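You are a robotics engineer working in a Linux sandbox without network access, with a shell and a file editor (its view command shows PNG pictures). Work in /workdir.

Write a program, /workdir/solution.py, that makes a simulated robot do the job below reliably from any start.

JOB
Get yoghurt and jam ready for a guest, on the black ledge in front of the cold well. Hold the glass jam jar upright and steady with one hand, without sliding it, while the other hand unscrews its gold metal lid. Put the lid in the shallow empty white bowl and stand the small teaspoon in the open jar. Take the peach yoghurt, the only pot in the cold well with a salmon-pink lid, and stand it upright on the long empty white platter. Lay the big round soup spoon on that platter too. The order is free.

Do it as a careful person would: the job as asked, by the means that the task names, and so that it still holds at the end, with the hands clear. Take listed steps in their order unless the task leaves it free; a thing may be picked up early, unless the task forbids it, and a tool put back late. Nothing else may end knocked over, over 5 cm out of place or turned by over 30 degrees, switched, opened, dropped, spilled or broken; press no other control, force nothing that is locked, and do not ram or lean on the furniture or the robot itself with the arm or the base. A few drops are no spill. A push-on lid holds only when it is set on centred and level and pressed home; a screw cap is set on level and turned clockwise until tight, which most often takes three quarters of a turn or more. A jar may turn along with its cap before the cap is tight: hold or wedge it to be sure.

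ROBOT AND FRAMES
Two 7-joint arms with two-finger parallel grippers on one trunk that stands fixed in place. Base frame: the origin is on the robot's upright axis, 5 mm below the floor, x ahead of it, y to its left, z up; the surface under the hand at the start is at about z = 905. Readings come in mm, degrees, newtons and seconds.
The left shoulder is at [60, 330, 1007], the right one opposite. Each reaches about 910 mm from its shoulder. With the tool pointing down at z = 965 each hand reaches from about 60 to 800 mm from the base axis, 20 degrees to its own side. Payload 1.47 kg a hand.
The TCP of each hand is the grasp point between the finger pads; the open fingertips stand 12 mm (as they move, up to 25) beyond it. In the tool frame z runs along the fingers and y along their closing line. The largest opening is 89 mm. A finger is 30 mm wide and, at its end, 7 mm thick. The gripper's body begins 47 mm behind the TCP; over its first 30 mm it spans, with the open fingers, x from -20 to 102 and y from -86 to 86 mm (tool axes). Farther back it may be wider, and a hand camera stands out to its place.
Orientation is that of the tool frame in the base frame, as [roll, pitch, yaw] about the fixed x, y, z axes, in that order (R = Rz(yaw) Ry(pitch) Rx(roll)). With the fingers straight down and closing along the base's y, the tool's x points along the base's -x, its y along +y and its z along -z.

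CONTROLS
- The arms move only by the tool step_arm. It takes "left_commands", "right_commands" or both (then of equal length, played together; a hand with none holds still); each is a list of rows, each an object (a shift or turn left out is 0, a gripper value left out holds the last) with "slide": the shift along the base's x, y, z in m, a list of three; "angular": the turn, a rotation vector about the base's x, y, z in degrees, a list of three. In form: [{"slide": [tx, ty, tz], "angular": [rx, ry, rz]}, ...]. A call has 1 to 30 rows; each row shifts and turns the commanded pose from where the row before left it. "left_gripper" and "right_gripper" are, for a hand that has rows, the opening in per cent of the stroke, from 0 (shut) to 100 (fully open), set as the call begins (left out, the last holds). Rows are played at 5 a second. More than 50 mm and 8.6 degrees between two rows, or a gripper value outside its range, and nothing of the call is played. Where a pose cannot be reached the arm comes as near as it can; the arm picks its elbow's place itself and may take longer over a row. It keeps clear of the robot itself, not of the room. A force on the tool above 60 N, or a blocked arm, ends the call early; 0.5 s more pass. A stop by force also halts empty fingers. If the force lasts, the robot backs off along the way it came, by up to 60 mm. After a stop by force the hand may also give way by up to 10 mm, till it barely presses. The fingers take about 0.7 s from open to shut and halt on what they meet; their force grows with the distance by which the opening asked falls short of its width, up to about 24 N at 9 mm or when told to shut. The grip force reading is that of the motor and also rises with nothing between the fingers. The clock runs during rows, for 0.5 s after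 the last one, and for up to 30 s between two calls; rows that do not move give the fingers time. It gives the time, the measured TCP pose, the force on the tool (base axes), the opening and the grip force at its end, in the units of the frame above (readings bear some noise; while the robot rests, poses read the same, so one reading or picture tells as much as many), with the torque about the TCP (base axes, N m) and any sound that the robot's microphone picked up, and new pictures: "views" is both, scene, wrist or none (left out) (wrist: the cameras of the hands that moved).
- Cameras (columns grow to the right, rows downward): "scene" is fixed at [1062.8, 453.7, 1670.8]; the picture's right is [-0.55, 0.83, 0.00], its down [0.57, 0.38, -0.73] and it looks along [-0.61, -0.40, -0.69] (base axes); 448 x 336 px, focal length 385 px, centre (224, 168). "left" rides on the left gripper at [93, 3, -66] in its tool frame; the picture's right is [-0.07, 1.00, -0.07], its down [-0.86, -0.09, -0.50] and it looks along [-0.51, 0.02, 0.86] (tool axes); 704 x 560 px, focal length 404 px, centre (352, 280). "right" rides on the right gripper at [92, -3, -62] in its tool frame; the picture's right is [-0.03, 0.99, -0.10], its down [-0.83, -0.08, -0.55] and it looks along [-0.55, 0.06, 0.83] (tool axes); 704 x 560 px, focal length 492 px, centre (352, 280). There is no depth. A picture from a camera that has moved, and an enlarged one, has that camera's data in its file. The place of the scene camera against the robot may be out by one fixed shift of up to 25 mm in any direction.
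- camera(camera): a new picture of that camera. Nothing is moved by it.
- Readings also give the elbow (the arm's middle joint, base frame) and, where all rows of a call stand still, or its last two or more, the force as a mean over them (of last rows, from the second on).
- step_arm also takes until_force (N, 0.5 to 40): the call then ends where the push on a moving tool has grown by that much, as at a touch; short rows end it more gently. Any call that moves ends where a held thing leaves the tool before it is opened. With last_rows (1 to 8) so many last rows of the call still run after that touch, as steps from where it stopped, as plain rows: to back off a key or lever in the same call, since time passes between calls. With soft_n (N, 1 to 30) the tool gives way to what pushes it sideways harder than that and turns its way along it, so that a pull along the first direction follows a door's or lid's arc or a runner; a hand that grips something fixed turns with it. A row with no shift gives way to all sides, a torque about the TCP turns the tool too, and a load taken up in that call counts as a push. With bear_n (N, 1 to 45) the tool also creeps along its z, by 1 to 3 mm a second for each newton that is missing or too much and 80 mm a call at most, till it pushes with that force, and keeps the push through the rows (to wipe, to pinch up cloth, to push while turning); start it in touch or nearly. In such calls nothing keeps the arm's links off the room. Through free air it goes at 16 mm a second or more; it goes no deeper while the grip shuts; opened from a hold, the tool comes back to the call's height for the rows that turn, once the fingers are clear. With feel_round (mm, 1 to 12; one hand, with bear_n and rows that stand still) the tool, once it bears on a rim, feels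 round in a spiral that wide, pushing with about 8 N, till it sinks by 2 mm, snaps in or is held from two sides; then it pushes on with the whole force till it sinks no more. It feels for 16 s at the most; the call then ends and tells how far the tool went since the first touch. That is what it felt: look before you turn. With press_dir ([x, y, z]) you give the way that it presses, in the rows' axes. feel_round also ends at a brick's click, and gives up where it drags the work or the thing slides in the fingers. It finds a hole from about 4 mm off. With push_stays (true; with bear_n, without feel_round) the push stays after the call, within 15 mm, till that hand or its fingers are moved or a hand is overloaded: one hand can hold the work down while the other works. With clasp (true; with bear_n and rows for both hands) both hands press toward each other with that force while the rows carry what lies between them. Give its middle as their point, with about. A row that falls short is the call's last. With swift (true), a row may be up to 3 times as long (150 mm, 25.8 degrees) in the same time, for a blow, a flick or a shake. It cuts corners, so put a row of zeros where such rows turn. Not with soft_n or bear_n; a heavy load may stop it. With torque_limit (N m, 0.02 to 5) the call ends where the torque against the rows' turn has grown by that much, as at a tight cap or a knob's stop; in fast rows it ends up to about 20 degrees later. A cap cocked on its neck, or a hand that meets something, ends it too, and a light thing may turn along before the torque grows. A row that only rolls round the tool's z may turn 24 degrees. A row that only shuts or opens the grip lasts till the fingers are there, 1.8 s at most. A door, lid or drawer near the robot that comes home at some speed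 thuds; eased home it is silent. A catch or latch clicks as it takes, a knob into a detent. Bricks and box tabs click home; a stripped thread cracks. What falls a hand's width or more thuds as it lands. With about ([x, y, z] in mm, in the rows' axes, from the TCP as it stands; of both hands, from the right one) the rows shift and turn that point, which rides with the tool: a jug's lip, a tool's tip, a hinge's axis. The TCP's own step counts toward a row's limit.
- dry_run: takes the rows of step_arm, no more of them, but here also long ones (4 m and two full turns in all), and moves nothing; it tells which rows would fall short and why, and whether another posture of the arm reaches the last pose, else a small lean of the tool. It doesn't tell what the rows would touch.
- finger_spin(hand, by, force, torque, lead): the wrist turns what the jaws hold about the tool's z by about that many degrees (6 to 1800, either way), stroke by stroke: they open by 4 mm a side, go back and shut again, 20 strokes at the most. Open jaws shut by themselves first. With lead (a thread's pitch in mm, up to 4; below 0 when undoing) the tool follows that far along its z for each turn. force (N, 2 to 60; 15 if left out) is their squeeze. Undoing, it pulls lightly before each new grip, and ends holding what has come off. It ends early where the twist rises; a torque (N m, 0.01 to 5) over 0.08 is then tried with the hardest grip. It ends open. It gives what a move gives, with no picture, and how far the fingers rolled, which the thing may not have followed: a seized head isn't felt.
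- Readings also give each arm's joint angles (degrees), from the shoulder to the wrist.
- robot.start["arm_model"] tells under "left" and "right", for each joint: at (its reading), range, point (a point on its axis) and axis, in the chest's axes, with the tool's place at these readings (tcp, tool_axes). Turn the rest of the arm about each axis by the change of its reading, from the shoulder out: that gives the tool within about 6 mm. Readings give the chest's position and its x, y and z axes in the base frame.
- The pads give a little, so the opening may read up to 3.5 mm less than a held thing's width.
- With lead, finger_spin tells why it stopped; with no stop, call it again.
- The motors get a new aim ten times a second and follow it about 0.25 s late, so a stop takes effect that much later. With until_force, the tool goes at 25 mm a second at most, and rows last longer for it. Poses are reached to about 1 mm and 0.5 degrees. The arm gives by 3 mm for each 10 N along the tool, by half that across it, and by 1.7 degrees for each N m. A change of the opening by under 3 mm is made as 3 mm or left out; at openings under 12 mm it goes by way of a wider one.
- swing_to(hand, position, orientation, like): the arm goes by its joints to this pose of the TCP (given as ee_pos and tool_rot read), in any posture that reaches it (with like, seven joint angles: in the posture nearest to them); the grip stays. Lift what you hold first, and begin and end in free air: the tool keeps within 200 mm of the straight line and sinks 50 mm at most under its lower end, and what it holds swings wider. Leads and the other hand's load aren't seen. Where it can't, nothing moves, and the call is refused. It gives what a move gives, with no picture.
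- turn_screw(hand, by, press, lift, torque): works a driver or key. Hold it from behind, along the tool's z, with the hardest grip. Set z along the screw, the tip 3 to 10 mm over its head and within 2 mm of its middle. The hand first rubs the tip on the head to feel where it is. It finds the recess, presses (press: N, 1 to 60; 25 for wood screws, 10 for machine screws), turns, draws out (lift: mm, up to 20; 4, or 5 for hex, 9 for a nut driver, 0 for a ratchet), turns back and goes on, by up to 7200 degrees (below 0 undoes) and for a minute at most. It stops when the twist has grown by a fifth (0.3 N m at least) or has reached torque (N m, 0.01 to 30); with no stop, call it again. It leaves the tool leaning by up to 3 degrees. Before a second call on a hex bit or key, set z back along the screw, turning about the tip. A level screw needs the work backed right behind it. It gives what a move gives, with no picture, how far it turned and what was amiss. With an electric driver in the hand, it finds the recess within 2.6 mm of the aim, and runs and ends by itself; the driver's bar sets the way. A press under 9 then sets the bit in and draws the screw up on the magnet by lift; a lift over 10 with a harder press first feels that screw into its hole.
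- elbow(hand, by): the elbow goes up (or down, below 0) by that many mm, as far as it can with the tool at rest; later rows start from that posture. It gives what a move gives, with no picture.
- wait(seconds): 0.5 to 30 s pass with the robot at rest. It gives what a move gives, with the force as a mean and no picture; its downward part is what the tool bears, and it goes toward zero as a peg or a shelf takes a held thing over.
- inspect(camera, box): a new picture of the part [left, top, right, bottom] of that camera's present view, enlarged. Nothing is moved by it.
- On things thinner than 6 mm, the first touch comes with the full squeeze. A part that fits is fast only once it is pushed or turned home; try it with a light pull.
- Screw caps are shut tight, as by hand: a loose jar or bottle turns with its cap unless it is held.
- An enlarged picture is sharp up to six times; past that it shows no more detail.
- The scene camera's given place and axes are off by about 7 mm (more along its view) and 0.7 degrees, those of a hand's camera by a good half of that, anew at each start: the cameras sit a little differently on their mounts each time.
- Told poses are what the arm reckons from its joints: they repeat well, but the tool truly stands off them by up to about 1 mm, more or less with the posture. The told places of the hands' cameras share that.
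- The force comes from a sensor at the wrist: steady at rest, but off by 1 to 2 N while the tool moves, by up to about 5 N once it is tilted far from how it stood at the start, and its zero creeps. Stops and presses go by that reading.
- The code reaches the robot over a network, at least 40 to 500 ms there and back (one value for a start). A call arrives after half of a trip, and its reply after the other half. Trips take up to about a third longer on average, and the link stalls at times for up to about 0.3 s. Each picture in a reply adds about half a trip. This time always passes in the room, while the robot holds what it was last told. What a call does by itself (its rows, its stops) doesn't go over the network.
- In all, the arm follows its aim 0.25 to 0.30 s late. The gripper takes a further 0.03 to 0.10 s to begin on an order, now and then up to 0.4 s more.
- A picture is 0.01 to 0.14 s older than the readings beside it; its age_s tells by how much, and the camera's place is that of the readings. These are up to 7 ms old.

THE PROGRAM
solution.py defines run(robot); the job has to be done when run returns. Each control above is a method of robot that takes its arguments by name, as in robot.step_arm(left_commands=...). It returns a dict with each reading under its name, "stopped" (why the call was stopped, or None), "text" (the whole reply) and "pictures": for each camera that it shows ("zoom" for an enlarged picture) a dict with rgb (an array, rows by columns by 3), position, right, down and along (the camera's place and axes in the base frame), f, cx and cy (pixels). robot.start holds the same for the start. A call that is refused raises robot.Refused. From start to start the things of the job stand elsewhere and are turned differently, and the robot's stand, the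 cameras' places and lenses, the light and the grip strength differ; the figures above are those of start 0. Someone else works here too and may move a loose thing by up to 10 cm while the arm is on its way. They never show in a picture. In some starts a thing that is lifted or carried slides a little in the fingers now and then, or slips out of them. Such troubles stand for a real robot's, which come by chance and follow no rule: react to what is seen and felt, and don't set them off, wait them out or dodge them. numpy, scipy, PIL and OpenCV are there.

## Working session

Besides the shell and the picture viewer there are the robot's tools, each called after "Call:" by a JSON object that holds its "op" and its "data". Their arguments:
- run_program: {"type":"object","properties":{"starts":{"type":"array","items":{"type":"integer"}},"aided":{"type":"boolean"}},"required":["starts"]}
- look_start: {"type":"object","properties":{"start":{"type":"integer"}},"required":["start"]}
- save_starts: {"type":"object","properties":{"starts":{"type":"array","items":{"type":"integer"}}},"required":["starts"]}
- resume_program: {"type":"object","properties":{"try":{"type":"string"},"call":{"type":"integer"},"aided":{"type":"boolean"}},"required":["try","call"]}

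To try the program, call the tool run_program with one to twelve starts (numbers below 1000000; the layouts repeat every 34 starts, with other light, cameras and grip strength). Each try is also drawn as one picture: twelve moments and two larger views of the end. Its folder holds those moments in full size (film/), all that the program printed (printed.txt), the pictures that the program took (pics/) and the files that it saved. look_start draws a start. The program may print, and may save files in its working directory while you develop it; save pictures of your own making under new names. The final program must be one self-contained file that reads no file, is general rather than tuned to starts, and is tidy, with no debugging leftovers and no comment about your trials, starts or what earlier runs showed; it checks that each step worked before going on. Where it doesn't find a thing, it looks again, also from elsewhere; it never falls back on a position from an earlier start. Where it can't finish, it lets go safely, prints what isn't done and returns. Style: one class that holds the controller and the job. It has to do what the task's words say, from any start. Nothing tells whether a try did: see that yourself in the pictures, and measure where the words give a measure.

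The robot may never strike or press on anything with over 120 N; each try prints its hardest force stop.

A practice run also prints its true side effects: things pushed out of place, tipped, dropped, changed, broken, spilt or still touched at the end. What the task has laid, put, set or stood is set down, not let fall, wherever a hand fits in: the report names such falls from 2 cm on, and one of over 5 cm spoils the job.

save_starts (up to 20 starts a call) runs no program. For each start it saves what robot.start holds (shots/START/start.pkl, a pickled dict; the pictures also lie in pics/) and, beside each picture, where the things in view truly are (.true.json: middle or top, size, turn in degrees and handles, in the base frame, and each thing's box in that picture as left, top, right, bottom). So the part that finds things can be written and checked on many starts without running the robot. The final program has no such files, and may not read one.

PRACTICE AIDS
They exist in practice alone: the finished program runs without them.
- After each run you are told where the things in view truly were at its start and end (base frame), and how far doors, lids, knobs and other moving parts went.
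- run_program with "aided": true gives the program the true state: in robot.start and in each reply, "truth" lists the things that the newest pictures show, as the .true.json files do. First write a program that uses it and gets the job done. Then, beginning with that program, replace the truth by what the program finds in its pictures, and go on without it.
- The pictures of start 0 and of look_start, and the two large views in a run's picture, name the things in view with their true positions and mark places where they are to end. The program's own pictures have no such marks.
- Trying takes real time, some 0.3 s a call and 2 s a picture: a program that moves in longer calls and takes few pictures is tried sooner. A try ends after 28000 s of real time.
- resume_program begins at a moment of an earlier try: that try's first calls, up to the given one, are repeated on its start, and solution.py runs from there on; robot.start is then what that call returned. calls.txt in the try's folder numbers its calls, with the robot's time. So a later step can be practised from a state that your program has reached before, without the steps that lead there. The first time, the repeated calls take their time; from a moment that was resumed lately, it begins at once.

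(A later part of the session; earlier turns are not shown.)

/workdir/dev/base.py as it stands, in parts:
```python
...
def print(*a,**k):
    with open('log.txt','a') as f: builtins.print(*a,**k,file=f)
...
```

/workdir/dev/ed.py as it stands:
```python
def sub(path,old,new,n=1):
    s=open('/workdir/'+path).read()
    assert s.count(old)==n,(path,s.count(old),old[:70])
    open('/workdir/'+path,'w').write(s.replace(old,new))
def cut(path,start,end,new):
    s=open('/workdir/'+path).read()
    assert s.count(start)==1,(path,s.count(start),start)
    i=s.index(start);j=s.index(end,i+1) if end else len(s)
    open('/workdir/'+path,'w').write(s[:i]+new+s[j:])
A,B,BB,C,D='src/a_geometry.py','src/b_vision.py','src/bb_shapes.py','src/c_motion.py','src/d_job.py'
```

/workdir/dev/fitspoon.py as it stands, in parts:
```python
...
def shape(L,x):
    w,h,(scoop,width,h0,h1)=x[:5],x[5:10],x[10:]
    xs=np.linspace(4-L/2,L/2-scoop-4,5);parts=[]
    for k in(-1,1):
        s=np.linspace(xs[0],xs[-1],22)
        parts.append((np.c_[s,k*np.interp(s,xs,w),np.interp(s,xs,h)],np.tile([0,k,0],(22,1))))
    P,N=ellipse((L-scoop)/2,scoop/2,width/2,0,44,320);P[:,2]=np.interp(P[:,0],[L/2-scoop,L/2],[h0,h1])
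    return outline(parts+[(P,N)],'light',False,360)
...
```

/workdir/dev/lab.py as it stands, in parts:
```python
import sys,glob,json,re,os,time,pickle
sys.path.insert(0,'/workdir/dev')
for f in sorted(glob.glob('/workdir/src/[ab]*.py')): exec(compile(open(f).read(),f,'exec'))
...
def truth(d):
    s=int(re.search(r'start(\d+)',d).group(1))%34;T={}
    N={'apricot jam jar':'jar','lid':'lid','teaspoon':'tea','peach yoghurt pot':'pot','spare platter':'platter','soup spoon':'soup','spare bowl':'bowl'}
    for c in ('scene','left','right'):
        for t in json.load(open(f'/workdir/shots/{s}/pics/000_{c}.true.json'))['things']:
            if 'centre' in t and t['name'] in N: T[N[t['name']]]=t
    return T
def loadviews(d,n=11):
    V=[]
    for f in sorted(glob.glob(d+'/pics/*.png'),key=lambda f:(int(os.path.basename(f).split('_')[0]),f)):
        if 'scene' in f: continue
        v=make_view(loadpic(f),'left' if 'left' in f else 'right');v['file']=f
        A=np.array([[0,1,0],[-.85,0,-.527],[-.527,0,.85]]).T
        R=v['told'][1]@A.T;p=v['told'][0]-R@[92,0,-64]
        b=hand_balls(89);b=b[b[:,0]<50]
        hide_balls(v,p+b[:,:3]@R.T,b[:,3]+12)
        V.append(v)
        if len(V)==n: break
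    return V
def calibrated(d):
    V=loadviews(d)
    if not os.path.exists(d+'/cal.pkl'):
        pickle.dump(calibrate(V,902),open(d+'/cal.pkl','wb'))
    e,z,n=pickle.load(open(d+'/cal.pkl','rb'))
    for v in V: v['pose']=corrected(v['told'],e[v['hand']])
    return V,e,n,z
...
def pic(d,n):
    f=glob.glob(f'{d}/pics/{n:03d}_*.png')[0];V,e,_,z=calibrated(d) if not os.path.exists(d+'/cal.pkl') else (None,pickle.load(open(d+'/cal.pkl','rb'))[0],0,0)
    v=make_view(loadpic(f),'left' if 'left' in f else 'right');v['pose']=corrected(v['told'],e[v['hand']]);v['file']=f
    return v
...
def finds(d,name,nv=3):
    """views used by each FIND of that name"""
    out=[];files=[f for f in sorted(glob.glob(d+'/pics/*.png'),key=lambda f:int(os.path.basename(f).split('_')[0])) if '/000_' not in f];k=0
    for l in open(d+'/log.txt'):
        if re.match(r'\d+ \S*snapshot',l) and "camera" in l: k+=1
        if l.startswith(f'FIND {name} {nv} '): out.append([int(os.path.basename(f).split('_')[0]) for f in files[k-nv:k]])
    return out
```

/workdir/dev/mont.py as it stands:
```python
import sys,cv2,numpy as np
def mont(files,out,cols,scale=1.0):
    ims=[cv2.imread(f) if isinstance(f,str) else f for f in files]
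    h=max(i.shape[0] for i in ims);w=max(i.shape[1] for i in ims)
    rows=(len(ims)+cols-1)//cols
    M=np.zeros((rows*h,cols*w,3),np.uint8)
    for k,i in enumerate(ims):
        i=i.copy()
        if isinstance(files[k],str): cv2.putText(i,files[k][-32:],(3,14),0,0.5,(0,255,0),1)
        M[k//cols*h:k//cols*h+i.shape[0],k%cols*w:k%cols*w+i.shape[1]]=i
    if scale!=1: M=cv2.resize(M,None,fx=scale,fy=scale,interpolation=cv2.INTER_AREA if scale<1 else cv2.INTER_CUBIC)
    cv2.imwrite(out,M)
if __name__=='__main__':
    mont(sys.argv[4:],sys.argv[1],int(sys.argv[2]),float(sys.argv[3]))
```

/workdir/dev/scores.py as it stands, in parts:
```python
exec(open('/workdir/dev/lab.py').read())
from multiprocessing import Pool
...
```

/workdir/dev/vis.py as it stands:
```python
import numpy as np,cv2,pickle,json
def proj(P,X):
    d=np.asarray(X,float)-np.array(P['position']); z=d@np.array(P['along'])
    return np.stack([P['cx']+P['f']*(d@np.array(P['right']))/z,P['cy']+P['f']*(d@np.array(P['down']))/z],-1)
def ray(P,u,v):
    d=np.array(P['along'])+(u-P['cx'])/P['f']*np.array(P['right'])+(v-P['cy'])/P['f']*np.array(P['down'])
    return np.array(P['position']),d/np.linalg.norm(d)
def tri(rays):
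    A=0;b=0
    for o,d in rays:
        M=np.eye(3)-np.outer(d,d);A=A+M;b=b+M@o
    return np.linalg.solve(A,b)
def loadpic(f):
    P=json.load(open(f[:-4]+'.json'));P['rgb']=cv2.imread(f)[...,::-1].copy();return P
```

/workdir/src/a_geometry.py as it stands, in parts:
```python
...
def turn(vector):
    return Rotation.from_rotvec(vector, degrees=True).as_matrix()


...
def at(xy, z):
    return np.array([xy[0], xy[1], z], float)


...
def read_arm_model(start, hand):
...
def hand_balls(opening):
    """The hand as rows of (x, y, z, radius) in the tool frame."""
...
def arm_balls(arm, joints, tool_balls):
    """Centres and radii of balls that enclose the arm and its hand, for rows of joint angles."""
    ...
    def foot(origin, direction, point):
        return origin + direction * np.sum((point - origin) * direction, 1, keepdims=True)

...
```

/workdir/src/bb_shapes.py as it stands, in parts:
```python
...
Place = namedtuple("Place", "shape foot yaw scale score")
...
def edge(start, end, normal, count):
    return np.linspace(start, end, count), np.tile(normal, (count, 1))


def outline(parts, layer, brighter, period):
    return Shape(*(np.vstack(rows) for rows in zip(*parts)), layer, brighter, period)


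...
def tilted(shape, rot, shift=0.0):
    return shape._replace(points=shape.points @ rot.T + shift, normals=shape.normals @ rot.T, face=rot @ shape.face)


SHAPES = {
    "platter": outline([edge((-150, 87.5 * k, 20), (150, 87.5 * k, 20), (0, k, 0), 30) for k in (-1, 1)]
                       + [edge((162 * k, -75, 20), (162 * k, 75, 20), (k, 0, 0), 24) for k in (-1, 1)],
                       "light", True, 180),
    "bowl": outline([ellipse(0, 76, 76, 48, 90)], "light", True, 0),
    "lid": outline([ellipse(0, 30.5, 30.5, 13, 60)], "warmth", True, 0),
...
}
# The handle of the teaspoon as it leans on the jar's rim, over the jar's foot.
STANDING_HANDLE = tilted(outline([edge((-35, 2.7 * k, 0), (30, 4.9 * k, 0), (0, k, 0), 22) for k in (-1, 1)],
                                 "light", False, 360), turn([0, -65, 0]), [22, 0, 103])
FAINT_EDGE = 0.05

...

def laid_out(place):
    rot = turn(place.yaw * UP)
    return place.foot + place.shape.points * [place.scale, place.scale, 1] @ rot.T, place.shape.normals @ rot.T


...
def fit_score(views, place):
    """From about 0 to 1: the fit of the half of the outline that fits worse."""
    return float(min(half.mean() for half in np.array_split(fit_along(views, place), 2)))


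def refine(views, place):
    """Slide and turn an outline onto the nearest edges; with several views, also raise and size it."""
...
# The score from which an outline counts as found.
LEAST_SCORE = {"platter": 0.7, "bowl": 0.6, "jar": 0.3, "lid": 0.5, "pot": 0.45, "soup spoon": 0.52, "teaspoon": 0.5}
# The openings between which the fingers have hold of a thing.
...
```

```bash
cd /workdir && python3 - <<'EOF'
import sys; sys.path.insert(0,'/workdir/dev')
from ed import *
cut(BB,'''# The handle of the teaspoon as it leans''','FAINT_EDGE = 0.05','''# The teaspoon's handle as it leans more or less on the jar's rim, over the jar's foot.
STANDING = [tilted(outline([edge((-35, 2.7 * k, 0), (30, 4.9 * k, 0), (0, k, 0), 22) for k in (-1, 1)], "light", False, 360),
                   turn([0, lean - 90, 0]), [22, 0, 103]) for lean in (25, 20, 15, 10)]
''')
sub(BB,'''def laid_out(place):''','''def stands(place):
    return place.shape.face[2] < 0.9


def laid_out(place):''')
cut(BB,'LEAST_SCORE = ','\n','LEAST_SCORE = {"platter": 0.7, "bowl": 0.6, "jar": 0.58, "lid": 0.66, "pot": 0.56, "soup spoon": 0.6, "teaspoon": 0.66}')
sub('dev/lab.py',"if 'scene' in f: continue","if 'scene' in f or '/000_' in f: continue")
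EOF
rm runs/012*/cal.pkl
cat > /tmp/t.py <<'EOF'
exec(open('/workdir/dev/lab.py').read())
for s in (3,4,5,6,7):
    d=f'runs/012_start{s}';V,e,n,z=calibrated(d);T=truth(d);o=[]
    for f in finds(d,'teaspoon')[:4]:
        W=[pic(d,n) for n in f];t=time.time()
        j=refine(W,Place(SHAPES['jar'],at(T['jar']['centre'],z),0,1,0))
        p=max((Place(s,j.foot,y,1,0) for s in STANDING for y in range(0,360,4)),key=lambda p:fit_score(W,p))
        o.append((p.yaw,round(np.degrees(np.arcsin(p.shape.face[2]))),round(fit_score(W,p),2),round(refine(W,p).score,2)))
    print(s,o,round(time.time()-t,1))
EOF
python3 /tmp/t.py; tail -22 runs/012_start8/log.txt | cut -c1-200
```

```text
3 [(0, 25, 0.84, 0.87), (0, 25, 0.86, 0.86)] 0.1
4 [(140, 25, 0.83, 0.86), (140, 25, 0.76, 0.84)] 0.1
5 [(144, 25, 0.77, 0.81), (144, 25, 0.79, 0.8)] 0.1
6 [(92, 15, 0.51, 0.48), (80, 10, 0.53, 0.48), (348, 25, 0.82, 0.8), (348, 25, 0.79, 0.81)] 0.1
7 [(308, 15, 0.76, 0.77)] 0.1
209 deliver/set_down/snapshot camera {'camera': 'left'} 
CONFIRM jar [-1.1  1.2 -0. ] -0.0 0.2 seen 0.16
TROUBLE the jar isn't where it was
210 serve/back_out/move r 13  t 360.9 [469.8, -283.8, 1143.8] [176, -80, -116] F [0.3, 0.8, -0.7] w 8.9 28.2 q [10, 36, 34, 68, -65, 154, 134]   
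      INHAND tea [ 3.1  0.  -2.2] tilt 78 80 w 8.9
      TRUE tea [465, -291, 1097] 58.0 78 [1027.0, 1167.0] [[463.0, -295.0, 1116.0]]
211 withdraw/shift/move r 30 {'until_force': 3} t 367.1 [469.6, -283.5, 1018.5] [176, -80, -116] F [0.3, 0.5, -0.4] w 8.9 27.9 q [6, 42, 35, 78, -53, 144, 153]  stopped in row 27 (right hand): the for
      TRUE tea [466, -289, 972] 59.0 75 [903.0, 1042.0] [[464.0, -294.0, 991.0]]
212 run/withdraw/grip r 1 {'right_gripper': 32.47191011235955} t 368.2 [469.7, -283.3, 1018.7] [176, -80, -116] F [0.7, 1.0, 0.2] w 28.1 0.0 q [6, 42, 35, 78, -53, 144, 153]   
      TRUE jar [468, -288, 953] -25.0 2 [899.0, 1006.0] 
      TRUE tea [466, -290, 968] 61.0 63 [902.0, 1034.0] [[462.0, -298.0, 985.0]]
213 withdraw/shift/move r 10  t 370.4 [504.5, -223.6, 1030.9] [176, -80, -116] F [0.3, 0.6, -0.2] w 28.3 0.1 q [20, 56, 30, 51, -63, 152, 141]   ['right hand out of reach, approached as far as the arm
      TRUE jar [468, -288, 951] -27.0 0 [900.0, 1003.0] 
      TRUE tea [468, -289, 967] 59.0 66 [900.0, 1034.0] [[463.0, -296.0, 984.0]]
214 travel/<genexpr>/swing l 0  t 371.9 [304.1, -2.6, 1205.7] [150, -87, -23] F [-0.1, 0.3, -0.1] w 88.3 0.0 q [55, -45, 2, 166, 6, -29, -3] off 0  
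215 travel/<genexpr>/swing l 0  t 374.6 [495.0, 292.4, 1171.0] [179, -49, -5] F [0.0, -0.3, 0.0] w 88.3 0.0 q [4, -40, 1, 141, 3, 30, -3] off 0  
216 travel/<genexpr>/swing l 0  t 376.6 [269.7, 559.5, 1180.2] [180, -10, 45] F [0.1, -0.1, 0.0] w 88.3 0.0 q [-46, -36, -1, 116, 0, 90, -2] off 0  
217 travel/<genexpr>/swing r 0  t 379.0 [343.5, -498.1, 1170.4] [142, -7, -92] F [0.3, 0.3, -0.6] w 28.3 0.1 q [-18, 2, 1, 83, -19, 129, 70] off 0  
218 travel/<genexpr>/swing r 0  t 381.7 [130.9, -517.4, 1261.7] [-134, -12, -69] F [-0.1, -0.8, 1.0] w 28.3 0.1 q [-101, -38, -12, 111, 41, 124, -27] off 46  
219 travel/<genexpr>/swing r 0  t 383.6 [237.9, -512.7, 1246.7] [-142, -13, -45] F [0.0, -1.2, 0.6] w 28.3 0.2 q [-44, -40, -22, 111, 27, 104, -13] off 0  
220 travel/<genexpr>/swing r 0  t 385.0 [269.9, -560.3, 1180.1] [180, -10, -45] F [0.4, -0.2, 0.3] w 28.3 0.1 q [-49, -36, 0, 116, 1, 90, -4] off 0  
221 withdraw/park/grip r 1 {'right_gripper': 100.0} t 386.3 [270.2, -560.1, 1181.0] [180, -10, -45] F [0.4, -0.2, 0.2] w 88.8 0.0 q [-49, -36, 0, 116, 1, 90, -4]   
```

```bash
cd /workdir && grep -h "out of reach" runs/0*/log.txt | sed -e 's/.* q \[/q [/' | cut -c1-220 | sort | uniq | head; grep -h REFUSED runs/01*/log.txt | sort | uniq -c | cut -c1-150; grep -E "^(20[0-8]) " runs/012_start8/log.txt | grep -v snap | cut -c1-190; python3 - <<'EOF'
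exec(open('/workdir/dev/lab.py').read())
st=pickle.load(open('shots/8/start.pkl','rb'));arm=read_arm_model(st,'right');print(np.degrees(arm['range']).tolist())
for q in ([10, 36, 34, 68, -65, 154, 134],[20, 56, 30, 51, -63, 152, 141],[6, 42, 35, 78, -53, 144, 153],[14, -32, 34, 141, 139, 14, -124],[24, -27, 3, 150, 2, 58, 135],[55, -45, 2, 166, 6, -29, -3]):
    c,r=arm_balls(arm,np.radians(q),hand_balls(9));D=cdist(c[0,16:],c[0,:12])-r[16:,None]-r[:12];print(q,D.min(0).round())
EOF
```

```text
q [20, 56, 30, 51, -63, 152, 141]   ['right hand out of reach, approached as far as the arm can: row 8 (row 8: the arm would meet the other arm; short by 10.0 mm and 0.0 degrees)']
q [85, 41, -14, 82, -74, 79, 121]   ['right hand out of reach, approached as far as the arm can: row 9 (row 9: the arm would meet the other arm; short by 5.0 mm and 0.0 degrees)']
q [86, 41, -16, 83, -73, 78, 121]   ['right hand out of reach, approached as far as the arm can: row 9 (row 9: the arm would meet the other arm; short by 5.0 mm and 0.0 degrees)']
q [87, 41, -17, 83, -73, 78, 121]   ['right hand out of reach, approached as far as the arm can: row 9 (row 9: the arm would meet the other arm; short by 4.0 mm and 0.0 degrees)']
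q [87, 41, -18, 83, -72, 78, 121]   ['right hand out of reach, approached as far as the arm can: row 9 (row 9: the arm would meet the other arm; short by 5.0 mm and 0.0 degrees)']
      1 REFUSED swing_to it found no way there; nothing moved
200 deliver/carry/move r 5  t 340.8 [317.8, -335.1, 956.9] [-180, 0, -94] F [0.0, -0.1, -0.3] w 8.9 27.6 q [-4, -44, 3, 155, 2, 69, 92]   
201 deliver/carry/move r 22  t 345.8 [469.7, -283.2, 1144.9] [176, -80, -116] F [0.1, 0.7, -0.6] w 8.9 27.7 q [9, 37, 35, 68, -66, 154, 134]   
204 set_down/feel_down/move r 1  t 348.0 [469.7, -283.4, 1144.9] [176, -80, -116] F [0.2, 0.6, -0.4] w 8.9 28.3 q [9, 37, 36, 68, -66, 154, 134]   
205 set_down/feel_down/move r 21 {'until_force': 3} t 352.8 [469.6, -283.7, 1043.9] [176, -80, -116] F [0.4, 0.7, -0.3] w 8.9 27.8 q [6, 40, 35, 77, -55, 146, 150]   
206 set_down/feel_down/move r 7 {'until_force': 3} t 354.9 [469.8, -283.7, 1027.6] [176, -80, -116] F [0.2, 0.8, -0.6] w 8.9 27.9 q [6, 41, 35, 78, -54, 144, 152]   
207 set_down/feel_down/move r 4 {'until_force': 3} t 356.3 [469.5, -283.4, 1023.5] [176, -80, -116] F [0.2, 0.9, -0.4] w 8.9 28.0 q [6, 42, 34, 78, -53, 144, 152]   
[[-175.0, 175.0], [-116.00000000000001, 118.00000000000001], [-175.0, 175.0], [-3.0000000000000004, 181.0], [-175.0, 175.0], [-95.0, 178.0], [-175.0, 175.0]]
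[10, 36, 34, 68, -65, 154, 134] [348. 358. 267. 280. 232. 192. 144.  91.  43.  66.  32.  33.]
[20, 56, 30, 51, -63, 152, 141] [374. 391. 296. 300. 246. 201. 152.  97.  40.  61.  27.  27.]
[6, 42, 35, 78, -53, 144, 153] [328. 328. 256. 269. 234. 213. 160. 129.  49.  68.  31.  28.]
[14, -32, 34, 141, 139, 14, -124] [196. 173. 188. 199. 221. 258. 264. 261. 182. 168. 103.  57.]
[24, -27, 3, 150, 2, 58, 135] [175. 198. 261. 223. 277. 320. 322. 329. 232. 207. 139.  89.]
[55, -45, 2, 166, 6, -29, -3] [162. 172. 181. 164. 188. 227. 236. 243. 140. 113.  50.   6.]
```

```bash
cd /workdir && wc -l src/* dev/* && cat src/a_geometry.py
```

```text
  181 src/a_geometry.py
  156 src/b_vision.py
  201 src/bb_shapes.py
  225 src/c_motion.py
  579 src/d_job.py
   52 dev/base.py
    1 dev/build.sh
   10 dev/ed.py
    9 dev/exp.py
   30 dev/fitspoon.py
   39 dev/kin.py
    2 dev/l.sh
   55 dev/lab.py
   86 dev/mock.py
   14 dev/mont.py
   29 dev/scores.py
   12 dev/tab.py
   43 dev/trace.py
   14 dev/vis.py
 1738 total
"""Yoghurt and jam for a guest: two arms, their hand cameras and their wrist force sensors.

Lengths are in mm, angles in degrees (joint angles in radians), all in the base frame.
A pose is a pair (position, rotation matrix).
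"""
from collections import namedtuple
from itertools import combinations, product

import cv2
import numpy as np
from scipy import fft, ndimage
from scipy.optimize import least_squares
from scipy.spatial.distance import cdist
from scipy.spatial.transform import Rotation

UP = np.array([0.0, 0.0, 1.0])
SIDE = {"left": 1, "right": -1}
OTHER = {"left": "right", "right": "left"}
STROKE = 89.0

# An upright block with rounded corners: middle (x, y), heading, half sizes, corner radius, top.
Block = namedtuple("Block", "xy yaw half radius top")


# ---------------------------------------------------------------------------- geometry

def turn(vector):
    return Rotation.from_rotvec(vector, degrees=True).as_matrix()


def turn_between(first, second):
    return Rotation.from_matrix(second @ first.T).as_rotvec(degrees=True)


def toward(heading):
    return np.array([np.cos(np.radians(heading)), np.sin(np.radians(heading)), 0.0])


def heading_of(vector):
    return float(np.degrees(np.arctan2(vector[1], vector[0])))


def wrap(angle):
    return (angle + 180.0) % 360.0 - 180.0


def at(xy, z):
    return np.array([xy[0], xy[1], z], float)


def aim(heading, lean=0.0):
    """Tool axes with the camera side toward the heading and the fingers leaning that way."""
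    return turn(heading * UP) @ turn([0.0, -lean, 0.0]) @ np.diag([1.0, -1.0, -1.0])


def subdivide(start, poses, step, angle):
    """Poses along straight legs from start, no more than step and angle apart."""
    result = []
    for (p0, r0), (p1, r1) in zip([start, *poses], poses):
        swing = turn_between(r0, r1)
        count = int(np.ceil(max(np.linalg.norm(p1 - p0) / step, np.linalg.norm(swing) / angle, 0.5)))
        result += [(p0 + (p1 - p0) * k / count, turn(swing * k / count) @ r0) for k in range(1, count + 1)]
    return result


def disc(xy, radius, top):
    return Block(np.array(xy[:2], float), 0.0, (radius, radius), radius, top)


def plan_distance(block, points):
    """Distance of points from a block's outline as seen from above, negative inside."""
    local = np.abs((points[..., :2] - block.xy) @ turn(block.yaw * UP)[:2, :2]) - block.half + block.radius
    return np.linalg.norm(np.maximum(local, 0), axis=-1) + np.minimum(local.max(-1), 0) - block.radius


def block_distance(block, points):
    side, above = plan_distance(block, points), points[..., 2] - block.top
    return np.hypot(np.maximum(side, 0), np.maximum(above, 0)) + np.minimum(np.maximum(side, above), 0)


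def rise_over(block, centres, radii):
    """How far balls have to be raised to pass over a block."""
    side = np.maximum(plan_distance(block, centres), 0)
    rise = block.top + np.sqrt(np.maximum(radii ** 2 - side ** 2, 0)) - centres[..., 2]
    return np.where(side < radii, rise, -np.inf)


# ---------------------------------------------------------------------------- the robot's shape

def read_arm_model(start, hand):
    model = start["arm_model"][hand]
    chest, origin = np.array(start["chest axes"]).T, np.array(start["chest position"])
    axes = np.array(model["axis"]) @ chest.T
    return {"at": np.radians(model["at"]), "range": np.radians(model["range"]),
            "point": np.array(model["point"]) @ chest.T + origin,
            "axis": axes / np.linalg.norm(axes, axis=1, keepdims=True),
            "tcp": chest @ model["tcp"] + origin,
            "tool": Rotation.from_matrix(chest @ np.array(model["tool_axes"]).T).as_matrix()}


def forward(arm, joints):
    """Tool positions, tool axes, joint points and joint axes for rows of joint angles."""
    joints = np.atleast_2d(joints)
    rot, shift = np.tile(np.eye(3), (len(joints), 1, 1)), np.zeros((len(joints), 3))
    points, axes = [], []
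    for point, axis, angle in zip(arm["point"], arm["axis"], (joints - arm["at"]).T[..., None, None]):
        points.append(rot @ point + shift)
        axes.append(rot @ axis)
        cross = np.array([[0, -axis[2], axis[1]], [axis[2], 0, -axis[0]], [-axis[1], axis[0], 0]])
        rot = rot @ (np.eye(3) + np.sin(angle) * cross + (1 - np.cos(angle)) * (cross @ cross))
        shift = points[-1] - rot @ point
    return rot @ arm["tcp"] + shift, rot @ arm["tool"], np.stack(points, 1), np.stack(axes, 1)


def inverse(arm, seeds, pose, rounds):
    """Joint angles near each seed that give the pose, and which of them got there."""
    joints = np.array(np.atleast_2d(seeds), float)
    for _ in range(rounds):
        tcp, tool, points, axes = forward(arm, joints)
        twist = Rotation.from_matrix(pose[1] @ tool.transpose(0, 2, 1)).as_rotvec()
        miss = np.concatenate([(pose[0] - tcp) / 300, twist], 1)
        there = np.linalg.norm(miss, axis=1) < 1e-3
        if there.all():
            break
        rates = np.concatenate([np.cross(axes, tcp[:, None] - points) / 300, axes], 2)
        step = (rates @ np.linalg.solve(rates.transpose(0, 2, 1) @ rates + 1e-3 * np.eye(6), miss[..., None]))[..., 0]
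        step *= 0.4 / np.maximum(np.abs(step).max(1, keepdims=True), 0.4)
        joints = np.clip(joints + step, *arm["range"].T)
    return joints, there


def joint_margin(arm, joints):
    """Degrees left to the nearest joint limit, a nearly straight elbow counting as one."""
    room = np.minimum(joints - arm["range"][:, 0], arm["range"][:, 1] - joints).min(-1)
    return np.minimum(np.degrees(room), np.degrees(joints[..., 3]) - 32)


def fingertip(opening):
    """How far the fingertips stand beyond the TCP; they swing on 55 mm links."""
    return np.sqrt(55.0 ** 2 - (opening / 2 - 9.0) ** 2) - 30.0


def hand_balls(opening):
    """The hand as rows of (x, y, z, radius) in the tool frame."""
    half, tip = opening / 2, fingertip(opening)
    splay = np.arcsin((half - 9.0) / 55.0) + 0.4
    finger = [(x, half + 3.5, tip - z, 3.5) for x in (-12, 0, 12) for z in (3, 13, 23, 33)]
    finger += [(0, half + 6, tip - 15, 8), (0, half + 6, tip - 28, 8), (0, half + 9, tip - 43, 10),
               (0, half + 18, tip - 53, 10), (0, half + 26, tip - 62, 11)]
    finger += [(0, 35 + link * np.sin(splay), link * np.cos(splay) - 92, 10) for link in (16, 32, 48)]
    body = [(0, 14, -79, 37), (0, 8, -110, 38), (0, 0, -145, 40)]
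    body += [(x, y, -55, 12) for x in (-22, 22) for y in (11, 33)]
    camera = [(91, 5, -80, 19), (65, 0, -104, 11)]
    rear_box = [(-51, 11, z, 7) for z in (-86, -110)]
    one_side = np.array(finger + body + camera + rear_box, float)
    return np.vstack([one_side, one_side * [1, -1, 1, 1]])


def arm_balls(arm, joints, tool_balls):
    """Centres and radii of balls that enclose the arm and its hand, for rows of joint angles."""
    tcp, tool, points, axes = forward(arm, joints)

    def foot(origin, direction, point):
        return origin + direction * np.sum((point - origin) * direction, 1, keepdims=True)

    shoulder, elbow, wrist = points[:, 1], points[:, 3], points[:, 5]
    upper, fore = foot(shoulder, axes[:, 2], elbow), foot(wrist, axes[:, 4], elbow)
    flange = foot(tcp, tool[:, :, 2], wrist)
    inward, outward = axes[:, 1] * arm["axis"][0, 2], -axes[:, 3] * arm["axis"][0, 2]
    links = [(shoulder, 60), (shoulder + 75 * inward, 60), (0.6 * shoulder + 0.4 * upper + 65 * inward, 60)]
    links += [(shoulder + (upper - shoulder) * k, 62) for k in (0.3, 0.55, 0.8)]
    links += [(elbow + k * outward, 56) for k in (-10, 80)]
    links += [(fore + (wrist - fore) * k + aside * outward, 54)
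              for k, aside in ((0.25, 75), (0.3, 0), (0.5, 0), (0.65, 0), (0.8, 20))]
    links += [(wrist + k * arm["axis"][0, 2] * axes[:, 5], 46) for k in (-58, -15, 30)]
    links += [(flange + k * tool[:, :, 2], 46) for k in (0, 35, 70)]
    on_tool = tcp[:, None] + tool_balls[:, :3] @ tool.transpose(0, 2, 1)
    centres = np.concatenate([np.stack([centre for centre, _ in links], 1), on_tool], 1)
    return centres, np.concatenate([[radius for _, radius in links], tool_balls[:, 3]])
```

```bash
cd /workdir && cat src/b_vision.py
```

```text
# ---------------------------------------------------------------------------- pictures

def make_view(picture, hand):
    """A picture with its camera; 'told' is the camera's pose before any correction."""
    told = np.array(picture["position"], float), np.array([picture[k] for k in ("right", "down", "along")]).T
    rgb = np.asarray(picture["rgb"], np.float32)
    return {"hand": hand, "told": told, "pose": told, "f": picture["f"],
            "centre": np.array([picture["cx"], picture["cy"]]) - 0.5, "free": np.ones(rgb.shape[:2], np.uint8),
            "rgb": rgb, "light": np.log(rgb.mean(-1) + 12),
            "warmth": cv2.GaussianBlur(1.5 * np.log((rgb[..., 0] + 16) / (rgb[..., 2] + 16)), (0, 0), 0.8)}


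def corrected(pose, error):
    """A camera's pose after a shift and a turn along its own axes."""
    return pose[0] + pose[1] @ error[:3], pose[1] @ turn(error[3:])


def project(view, points):
    local = (points - view["pose"][0]) @ view["pose"][1]
    return view["centre"] + view["f"] * local[..., :2] / np.maximum(local[..., 2:], 1.0)


def sight_lines(view, pixels, rot):
    local = np.column_stack([(pixels - view["centre"]) / view["f"], np.ones(len(pixels))])
    return local / np.linalg.norm(local, axis=1, keepdims=True) @ rot.T


def hide_balls(view, centres, radii):
    """Mark the pixels that these balls cover as not showing the room."""
    depths = (centres - view["pose"][0]) @ view["pose"][1][:, 2]
    for pixel, depth, radius in zip(project(view, centres), depths, radii):
        if depth > radius + 15:
            cv2.circle(view["free"], tuple(pixel.astype(int).tolist()), int(view["f"] * radius / depth), 0, -1)


def sample(view, layer, points):
    """A layer of a picture at a grid of points in the room; NaN where the view doesn't show them."""
    pixels = project(view, points).astype(np.float32)
    values = cv2.remap(view[layer], pixels, None, cv2.INTER_LINEAR, borderMode=cv2.BORDER_REPLICATE)
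    values[cv2.remap(view["free"], pixels, None, cv2.INTER_NEAREST) == 0] = np.nan
    return values


def plane(low, high, z, cell):
    """A level grid of points; rows run along x and columns along y."""
    x, y = np.meshgrid(np.arange(low[0], high[0], cell), np.arange(low[1], high[1], cell), indexing="ij")
    return np.dstack([x, y, np.full(x.shape, z)])


def mean_seen(layers, doubt=0.0):
    """The mean over views that ignores NaN; doubt draws what few views show toward zero."""
    layers = np.asarray(layers)
    return np.nansum(layers, 0) / (np.isfinite(layers).sum(0) + doubt + 1e-6)


def match_views(views):
    """Features that two views share, as (index, index, pixels, pixels)."""
    sift, matcher = cv2.SIFT_create(1500, contrastThreshold=0.02), cv2.BFMatcher()
    features = []
    for view in views:
        grey = np.clip(255 * (view["rgb"].mean(-1) / 255) ** 0.7, 0, 255).astype(np.uint8)
        points, codes = sift.detectAndCompute(grey, view["free"])
        features.append((np.array([point.pt for point in points]) - 0.25, codes))
    matches = []
    for i, j in combinations([k for k, (pixels, _) in enumerate(features) if len(pixels) > 10], 2):
        pairs = np.array([(a.queryIdx, a.trainIdx) for a, b in matcher.knnMatch(features[i][1], features[j][1], 2)
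                          if a.distance < 0.75 * b.distance], int).reshape(-1, 2)
        here, there = features[i][0][pairs[:, 0]], features[j][0][pairs[:, 1]]
        points, miss = cross_lines(views, [view["pose"] for view in views], (i, j, here, there))
        good = np.flatnonzero((np.abs(miss) < 16) & (points[:, 2] > 700) & (points[:, 2] < 1030))
        if len(good) >= 6:
            good = good[::1 + len(good) // 80]
            matches.append((i, j, here[good], there[good]))
    return matches


def cross_lines(views, poses, match):
    """Where the sight lines of matched features cross, and by how many pixels they miss each other."""
    i, j, here, there = match
    a, b = sight_lines(views[i], here, poses[i][1]), sight_lines(views[j], there, poses[j][1])
    base, normal = poses[j][0] - poses[i][0], np.cross(a, b)
    size = np.linalg.norm(normal, axis=1) + 1e-9
    reach = np.sum(np.cross(base, b) * normal, 1) / size ** 2
    spread = np.hypot(np.linalg.norm(np.cross(base, a), axis=1), np.linalg.norm(np.cross(base, b), axis=1))
    return poses[i][0] + a * reach[:, None], views[i]["f"] * (normal @ base) / (spread + 1e-9)


def on_plane(view, pixels, pose, z):
    lines = sight_lines(view, pixels, pose[1])
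    return (pose[0] + lines * (z - pose[0][2]) / np.minimum(lines[:, 2:], -0.01))[:, :2]


def speckles(view):
    """The pixels of the small light grains in the dark stone."""
    fine, ground = (cv2.GaussianBlur(view["light"], (0, 0), sigma) for sigma in (1.0, 2.5))
    blob = fine - ground
    around = cv2.dilate(fine, cv2.circle(np.zeros((11, 11), np.uint8), (5, 5), 5, 1))
    peaks = (blob == cv2.dilate(blob, np.ones((7, 7)))) & (fine > around + 0.08) & (around < np.log(110))
    peaks &= ndimage.binary_erosion(view["free"], iterations=3)
    rows, columns = np.nonzero(peaks)
    best = np.argsort(-blob[rows, columns])[:150]
    rows, columns = rows[best], columns[best]

    def vertex(before, after):
        return 0.5 * (before - after) / (before + after - 2 * blob[rows, columns] - 1e-9)

    return np.column_stack([columns + vertex(blob[rows, columns - 1], blob[rows, columns + 1]),
                            rows + vertex(blob[rows - 1, columns], blob[rows + 1, columns])])


def match_speckles(views, grains, poses, z, within):
    """Speckles that two views put on the same spot of the level z, as (index, index, pixels, pixels)."""
    spots = [on_plane(view, pixels, pose, z) for view, pixels, pose in zip(views, grains, poses)]
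    matches = []
    for i, j in combinations(range(len(views)), 2):
        here, there = np.nonzero(cdist(spots[i], spots[j]) < within)
        if len(here) >= 3:
            matches.append((i, j, grains[i][here], grains[j][there]))
    return matches


def calibrate(views, rough_level):
    """From overlapping views: how each camera truly sits on its mount, and the height of the ledge."""
    features, grains = match_views(views), [speckles(view) for view in views]
    mount_play, arm_play = np.array([2.5, 2.5, 4.5, 0.25, 0.25, 0.25]), np.repeat([0.5, 0.06], 3)

    def poses_for(x):
        errors = dict(zip(SIDE, x[1:13].reshape(2, 6) * mount_play))
        return errors, [corrected(view["told"], errors[view["hand"]] + own * arm_play)
                        for view, own in zip(views, x[13:].reshape(-1, 6))]

    def misses(x, shared):
        poses, z = poses_for(x)[1], rough_level + 20 * x[0]
        apart = [on_plane(views[i], here, poses[i], z) - on_plane(views[j], there, poses[j], z)
                 for i, j, here, there in shared]
        return np.concatenate([[0.0], *(cross_lines(views, poses, match)[1] for match in features),
                               *(gap.ravel() for gap in apart)])

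    def improved(x, shared, tolerance):
        miss = misses(x, shared)
        slopes = np.array([(misses(x + nudge, shared) - miss) / 0.01 for nudge in 0.01 * np.eye(len(x))])
        weighted = slopes / (tolerance * (1 + (miss / tolerance) ** 2)) ** 2
        return x - np.linalg.solve(weighted @ slopes.T + np.eye(len(x)), weighted @ miss + x)

    x = np.zeros(13 + 6 * len(views))
    for tolerance in (6, 3, 1.5, 1):
        x = improved(x, [], tolerance)
    poses = poses_for(x)[1]
    x[0] = max(np.arange(-1.5, 1.5, 0.05), key=lambda rise: sum(
        len(match[2]) for match in match_speckles(views, grains, poses, rough_level + 20 * rise, 3)))
    for tolerance in (4, 2, 1, 0.7, 0.7):
        shared = match_speckles(views, grains, poses_for(x)[1], rough_level + 20 * x[0], 2.5 * tolerance)
        x = improved(x, shared, tolerance)
    return poses_for(x)[0], rough_level + 20 * x[0], sum(len(match[2]) for match in shared)
```

```bash
cd /workdir && cat src/bb_shapes.py
```

```text
# ---------------------------------------------------------------------------- finding things

# A thing's outline (points over its foot, outward normals), the picture layer in which it stands out,
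# whether it is known to be the brighter side, the turn after which it looks the same, and the way it faces.
Shape = namedtuple("Shape", "points normals layer brighter period face", defaults=[UP])
# Where a shape stands: the middle of its foot, its heading, its scale and how well it fits the pictures.
Place = namedtuple("Place", "shape foot yaw scale score")


def ellipse(middle, long, wide, height, count, span=360, facing=1):
    angles = np.radians((np.arange(count) + 0.5) * span / count - span / 2)
    points = np.column_stack([middle + long * np.cos(angles), wide * np.sin(angles), np.full(count, height)])
    normals = np.column_stack([wide * np.cos(angles), long * np.sin(angles), np.zeros(count)])
    return points, facing * normals / np.linalg.norm(normals, axis=1, keepdims=True)


def edge(start, end, normal, count):
    return np.linspace(start, end, count), np.tile(normal, (count, 1))


def outline(parts, layer, brighter, period):
    return Shape(*(np.vstack(rows) for rows in zip(*parts)), layer, brighter, period)


def spoon_outline(length, scoop, width, height):
    end, neck = 4 - length / 2, length / 2 - scoop - 4
    sides = [edge((end, k * length / 28, 2.5), (neck, k * length / 60, 0.9 * height), (0, k, 0), 22) for k in (-1, 1)]
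    head = ellipse((length - scoop) / 2, scoop / 2, width / 2, 0.8 * height, 44, 320)
    return outline([*sides, head], "light", False, 360)


def tilted(shape, rot, shift=0.0):
    return shape._replace(points=shape.points @ rot.T + shift, normals=shape.normals @ rot.T, face=rot @ shape.face)


SHAPES = {
    "platter": outline([edge((-150, 87.5 * k, 20), (150, 87.5 * k, 20), (0, k, 0), 30) for k in (-1, 1)]
                       + [edge((162 * k, -75, 20), (162 * k, 75, 20), (k, 0, 0), 24) for k in (-1, 1)],
                       "light", True, 180),
    "bowl": outline([ellipse(0, 76, 76, 48, 90)], "light", True, 0),
    "lid": outline([ellipse(0, 30.5, 30.5, 13, 60)], "warmth", True, 0),
    "pot": outline([ellipse(0, 36.5, 36.5, 66, 60), ellipse(0, 17.5, 17.5, 66, 40, facing=-1)], "warmth", True, 0),
    "jar": outline([ellipse(0, 28, 28, 102, 60), ellipse(0, 25, 25, 102, 60)], "light", False, 0),
    "soup spoon": spoon_outline(177, 48, 47, 18),
    "teaspoon": spoon_outline(140, 46, 29, 14),
}
# The teaspoon's handle as it leans more or less on the jar's rim, over the jar's foot.
STANDING = [tilted(outline([edge((-35, 2.7 * k, 0), (30, 4.9 * k, 0), (0, k, 0), 22) for k in (-1, 1)], "light", False, 360),
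                   turn([0, lean - 90, 0]), [22, 0, 103]) for lean in (25, 20, 15, 10)]
FAINT_EDGE = 0.05


def agreement(slope, brighter):
    """Slopes (complex) brought to about unit length; where the sign doesn't count, their angle is doubled."""
    unit = slope * (1 / np.hypot(np.abs(slope), FAINT_EDGE))
    return -unit if brighter else unit ** 2


def edge_field(views, layer, grid, brighter):
    """The edges on which the views agree, on a level grid."""
    cell = grid[1, 0, 0] - grid[0, 0, 0]
    fields = []
    for view in views:
        along_x, along_y = np.gradient(cv2.GaussianBlur(sample(view, layer, grid), (5, 5), 0.8), cell)
        fields.append(agreement(along_x + 1j * along_y, brighter))
    return mean_seen(fields, doubt=0.5).astype(np.complex64)


def search(views, shape, z, low, high, allowed=None, count=3):
    """The best places for a shape that stands at height z, with its middle between the corners low and high."""
    size = np.linalg.norm(shape.points[:, :2], axis=1).max()
    cell = 2.5 if size > 100 else 1.5
    grid = plane(np.subtract(low, size), np.add(high, size), z + shape.points[:, 2].mean(), cell)
    padded = [fft.next_fast_len(n) for n in grid.shape[:2]]
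    spectrum = fft.fft2(edge_field(views, shape.layer, grid, shape.brighter), padded)
    best, best_yaw = np.full(grid.shape[:2], -1.0), np.zeros(grid.shape[:2])
    for yaw in np.arange(0, max(shape.period, 1), np.degrees(2.5 * cell / size)):
        points, normals = (rows @ turn(yaw * UP).T for rows in shape[:2])
        kernels = np.zeros((2, *padded), np.complex64)
        np.add.at(kernels, (2 * np.arange(len(points)) // len(points), *np.round(points[:, :2] / cell).astype(int).T),
                  (normals[:, 0] + 1j * normals[:, 1]) ** (1 if shape.brighter else 2) * 2 / len(points))
        score = fft.ifft2(spectrum * fft.fft2(kernels).conj()).real.min(0)[:grid.shape[0], :grid.shape[1]]
        best_yaw[score > best] = yaw
        best = np.maximum(best, score)
    inside = (grid[..., :2] >= low).all(-1) & (grid[..., :2] <= high).all(-1)
    best[~(inside & allowed(grid) if allowed else inside)] = -1
    places = []
    while len(places) < count and best.max() > 0.1:
        peak = np.unravel_index(best.argmax(), best.shape)
        places.append(refine(views, Place(shape, at(grid[peak], z), best_yaw[peak], 1.0, 0.0)))
        best[np.linalg.norm(grid - grid[peak], axis=-1) < 25] = -1
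    return sorted(places, key=lambda place: -place.score)


def stands(place):
    return place.shape.face[2] < 0.9


def laid_out(place):
    rot = turn(place.yaw * UP)
    return place.foot + place.shape.points * [place.scale, place.scale, 1] @ rot.T, place.shape.normals @ rot.T


def share_seen(view, place):
    return np.isfinite(sample(view, "light", laid_out(place)[0][None])).mean()


def fit_along(views, place):
    """For each point of an outline, from -1 to 1: how well the pictures' edges follow it there, to within 1 mm."""
    shape, (points, normals) = place.shape, laid_out(place)
    tangents = np.cross(turn(place.yaw * UP) @ shape.face, normals)
    cross = points[:, None] + np.stack([normals, -normals, tangents, -tangents], 1)
    slopes = [[sample(view, shape.layer, cross + off * normals[:, None]) @ np.array([1, -1, 1j, -1j]) / 2
               for view in views] for off in (-1, 0, 1)]
    return mean_seen(agreement(np.array(slopes), shape.brighter).real.max(0))


def fit_score(views, place):
    """From about 0 to 1: the fit of the half of the outline that fits worse."""
    return float(min(half.mean() for half in np.array_split(fit_along(views, place), 2)))


def refine(views, place):
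    """Slide and turn an outline onto the nearest edges; with several views, also raise and size it."""
    offsets = np.arange(-6, 6.01, 0.25)
    play = np.array([20, 20, 2.5, 10, 0.03] if len(views) > 1 else [20, 20, 0.01, 10, 0.0001])
    change, start, shape = np.zeros(5), place, place.shape
    for window in (4, 2.5, 1.5, 1.2):
        points, normals = laid_out(place)
        arms = (points - place.foot) * [1, 1, 0]
        normal_matrix, pull = np.diag(play ** -2.0), -change / play ** 2
        for view in views:
            profile = sample(view, shape.layer, points[:, None] + offsets[:, None] * normals[:, None])
            slope = -4 * ndimage.gaussian_filter1d(profile, 2.5, axis=1, order=1, mode="nearest")
            slope = np.nan_to_num(slope if shape.brighter else np.abs(slope))
            peaks = (slope > FAINT_EDGE) & (slope == ndimage.maximum_filter1d(slope, 3, axis=1))
            appeal = peaks * np.minimum(slope, 0.25) * np.exp(-0.5 * (offsets / window) ** 2)
            sight = points - view["pose"][0]
            rates = np.column_stack([normals[:, :2], -np.sum(sight * normals, 1) / np.minimum(sight[:, 2], -1),
                                     np.radians(np.cross(arms, normals)[:, 2]), np.sum(arms * normals, 1)])
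            weighted = rates.T * appeal.max(1)
            normal_matrix += weighted @ rates
            pull += weighted @ offsets[appeal.argmax(1)]
        change += np.linalg.solve(normal_matrix, pull)
        place = Place(shape, start.foot + change[:3], start.yaw + change[3], start.scale + change[4], 0.0)
    return place._replace(score=fit_score(views, place))


def best_line(field, grid, headings, low, high):
    """The heading and offset (low to high) of the straight edge that gets brighter along that heading."""
    best = []
    for heading in headings:
        offset = np.round((grid @ toward(heading) - low) / 2).astype(int)
        within = (offset >= 0) & (offset < (high - low) / 2)
        votes = np.bincount(offset[within], -(field[within] * np.exp(-1j * np.radians(heading))).real)
        best.append((votes.max(), heading, low + 2 * votes.argmax()))
    return max(best)[1:]


def lid_hue(views, place):
    """The hue of a pot's lid against its own white label: 0 is red, 60 yellow."""
    points = laid_out(place)[0][:60]
    middle = points.mean(0)
    hues = []
    for view in views:
        coloured, white = (sample(view, "rgb", middle + (points - middle) * np.array(rings)[:, None, None])
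                           for rings in ([0.57, 0.9], [0.4, 0.43]))
        if np.isfinite(coloured).all() and np.isfinite(white).all():
            red, green, blue = np.median(coloured, axis=(0, 1)) / (np.median(white, axis=(0, 1)) + 1)
            hues.append(complex(red - (green + blue) / 2, 0.866 * (green - blue)))
    return np.degrees(np.angle(np.sum(hues))) if hues and np.abs(hues).max() > 0.1 else np.nan


# ---------------------------------------------------------------------------- the things of the job

# Where each thing is to end.
HOME = {"soup spoon": "platter", "lid": "bowl", "pot": "platter", "teaspoon": "jar"}
# Length, width, corner radius and height.
BULK = {"platter": (326, 176, 10, 22), "bowl": (152, 152, 76, 50), "jar": (72, 72, 36, 103), "lid": (62, 62, 31, 14),
        "pot": (72, 72, 36, 66), "soup spoon": (177, 46, 20, 18), "teaspoon": (140, 29, 14, 14)}
# The heights over the ledge at which a thing may stand.
LEVELS = {"platter": (0,), "bowl": (0,), "jar": (0,), "lid": (92, 3), "pot": (-130, 2),
          "soup spoon": (0, 6), "teaspoon": (0, 6)}
# The score from which an outline counts as found.
LEAST_SCORE = {"platter": 0.7, "bowl": 0.6, "jar": 0.58, "lid": 0.66, "pot": 0.56, "soup spoon": 0.6, "teaspoon": 0.66}
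# The openings between which the fingers have hold of a thing.
WIDTHS = {"jar": (62, 80), "lid": (54, 68), "pot": (50, 80), "soup spoon": (2.5, 16), "teaspoon": (2.5, 14)}
# A thing in a hand: its foot, its axes and its balls in the tool frame.
Held = namedtuple("Held", "name hand foot axes balls")


def load_balls(name):
    """A carried thing as rows of (x, y, z, radius) over its foot."""
    long, wide, _, height = BULK[name]
    if long > wide:
        return np.array([(x, 0, height / 2, height / 2) for x in np.linspace(-0.45, 0.45, 9) * long]
                        + [(long / 2 - 23, k * (wide - height) / 2, height / 2, height / 2) for k in (-1, 1)])
    return np.array([(*((long / 2 - 7) * toward(heading)[:2]), z, 7)
                     for heading in range(0, 360, 30) for z in (7, height - 7)])
```

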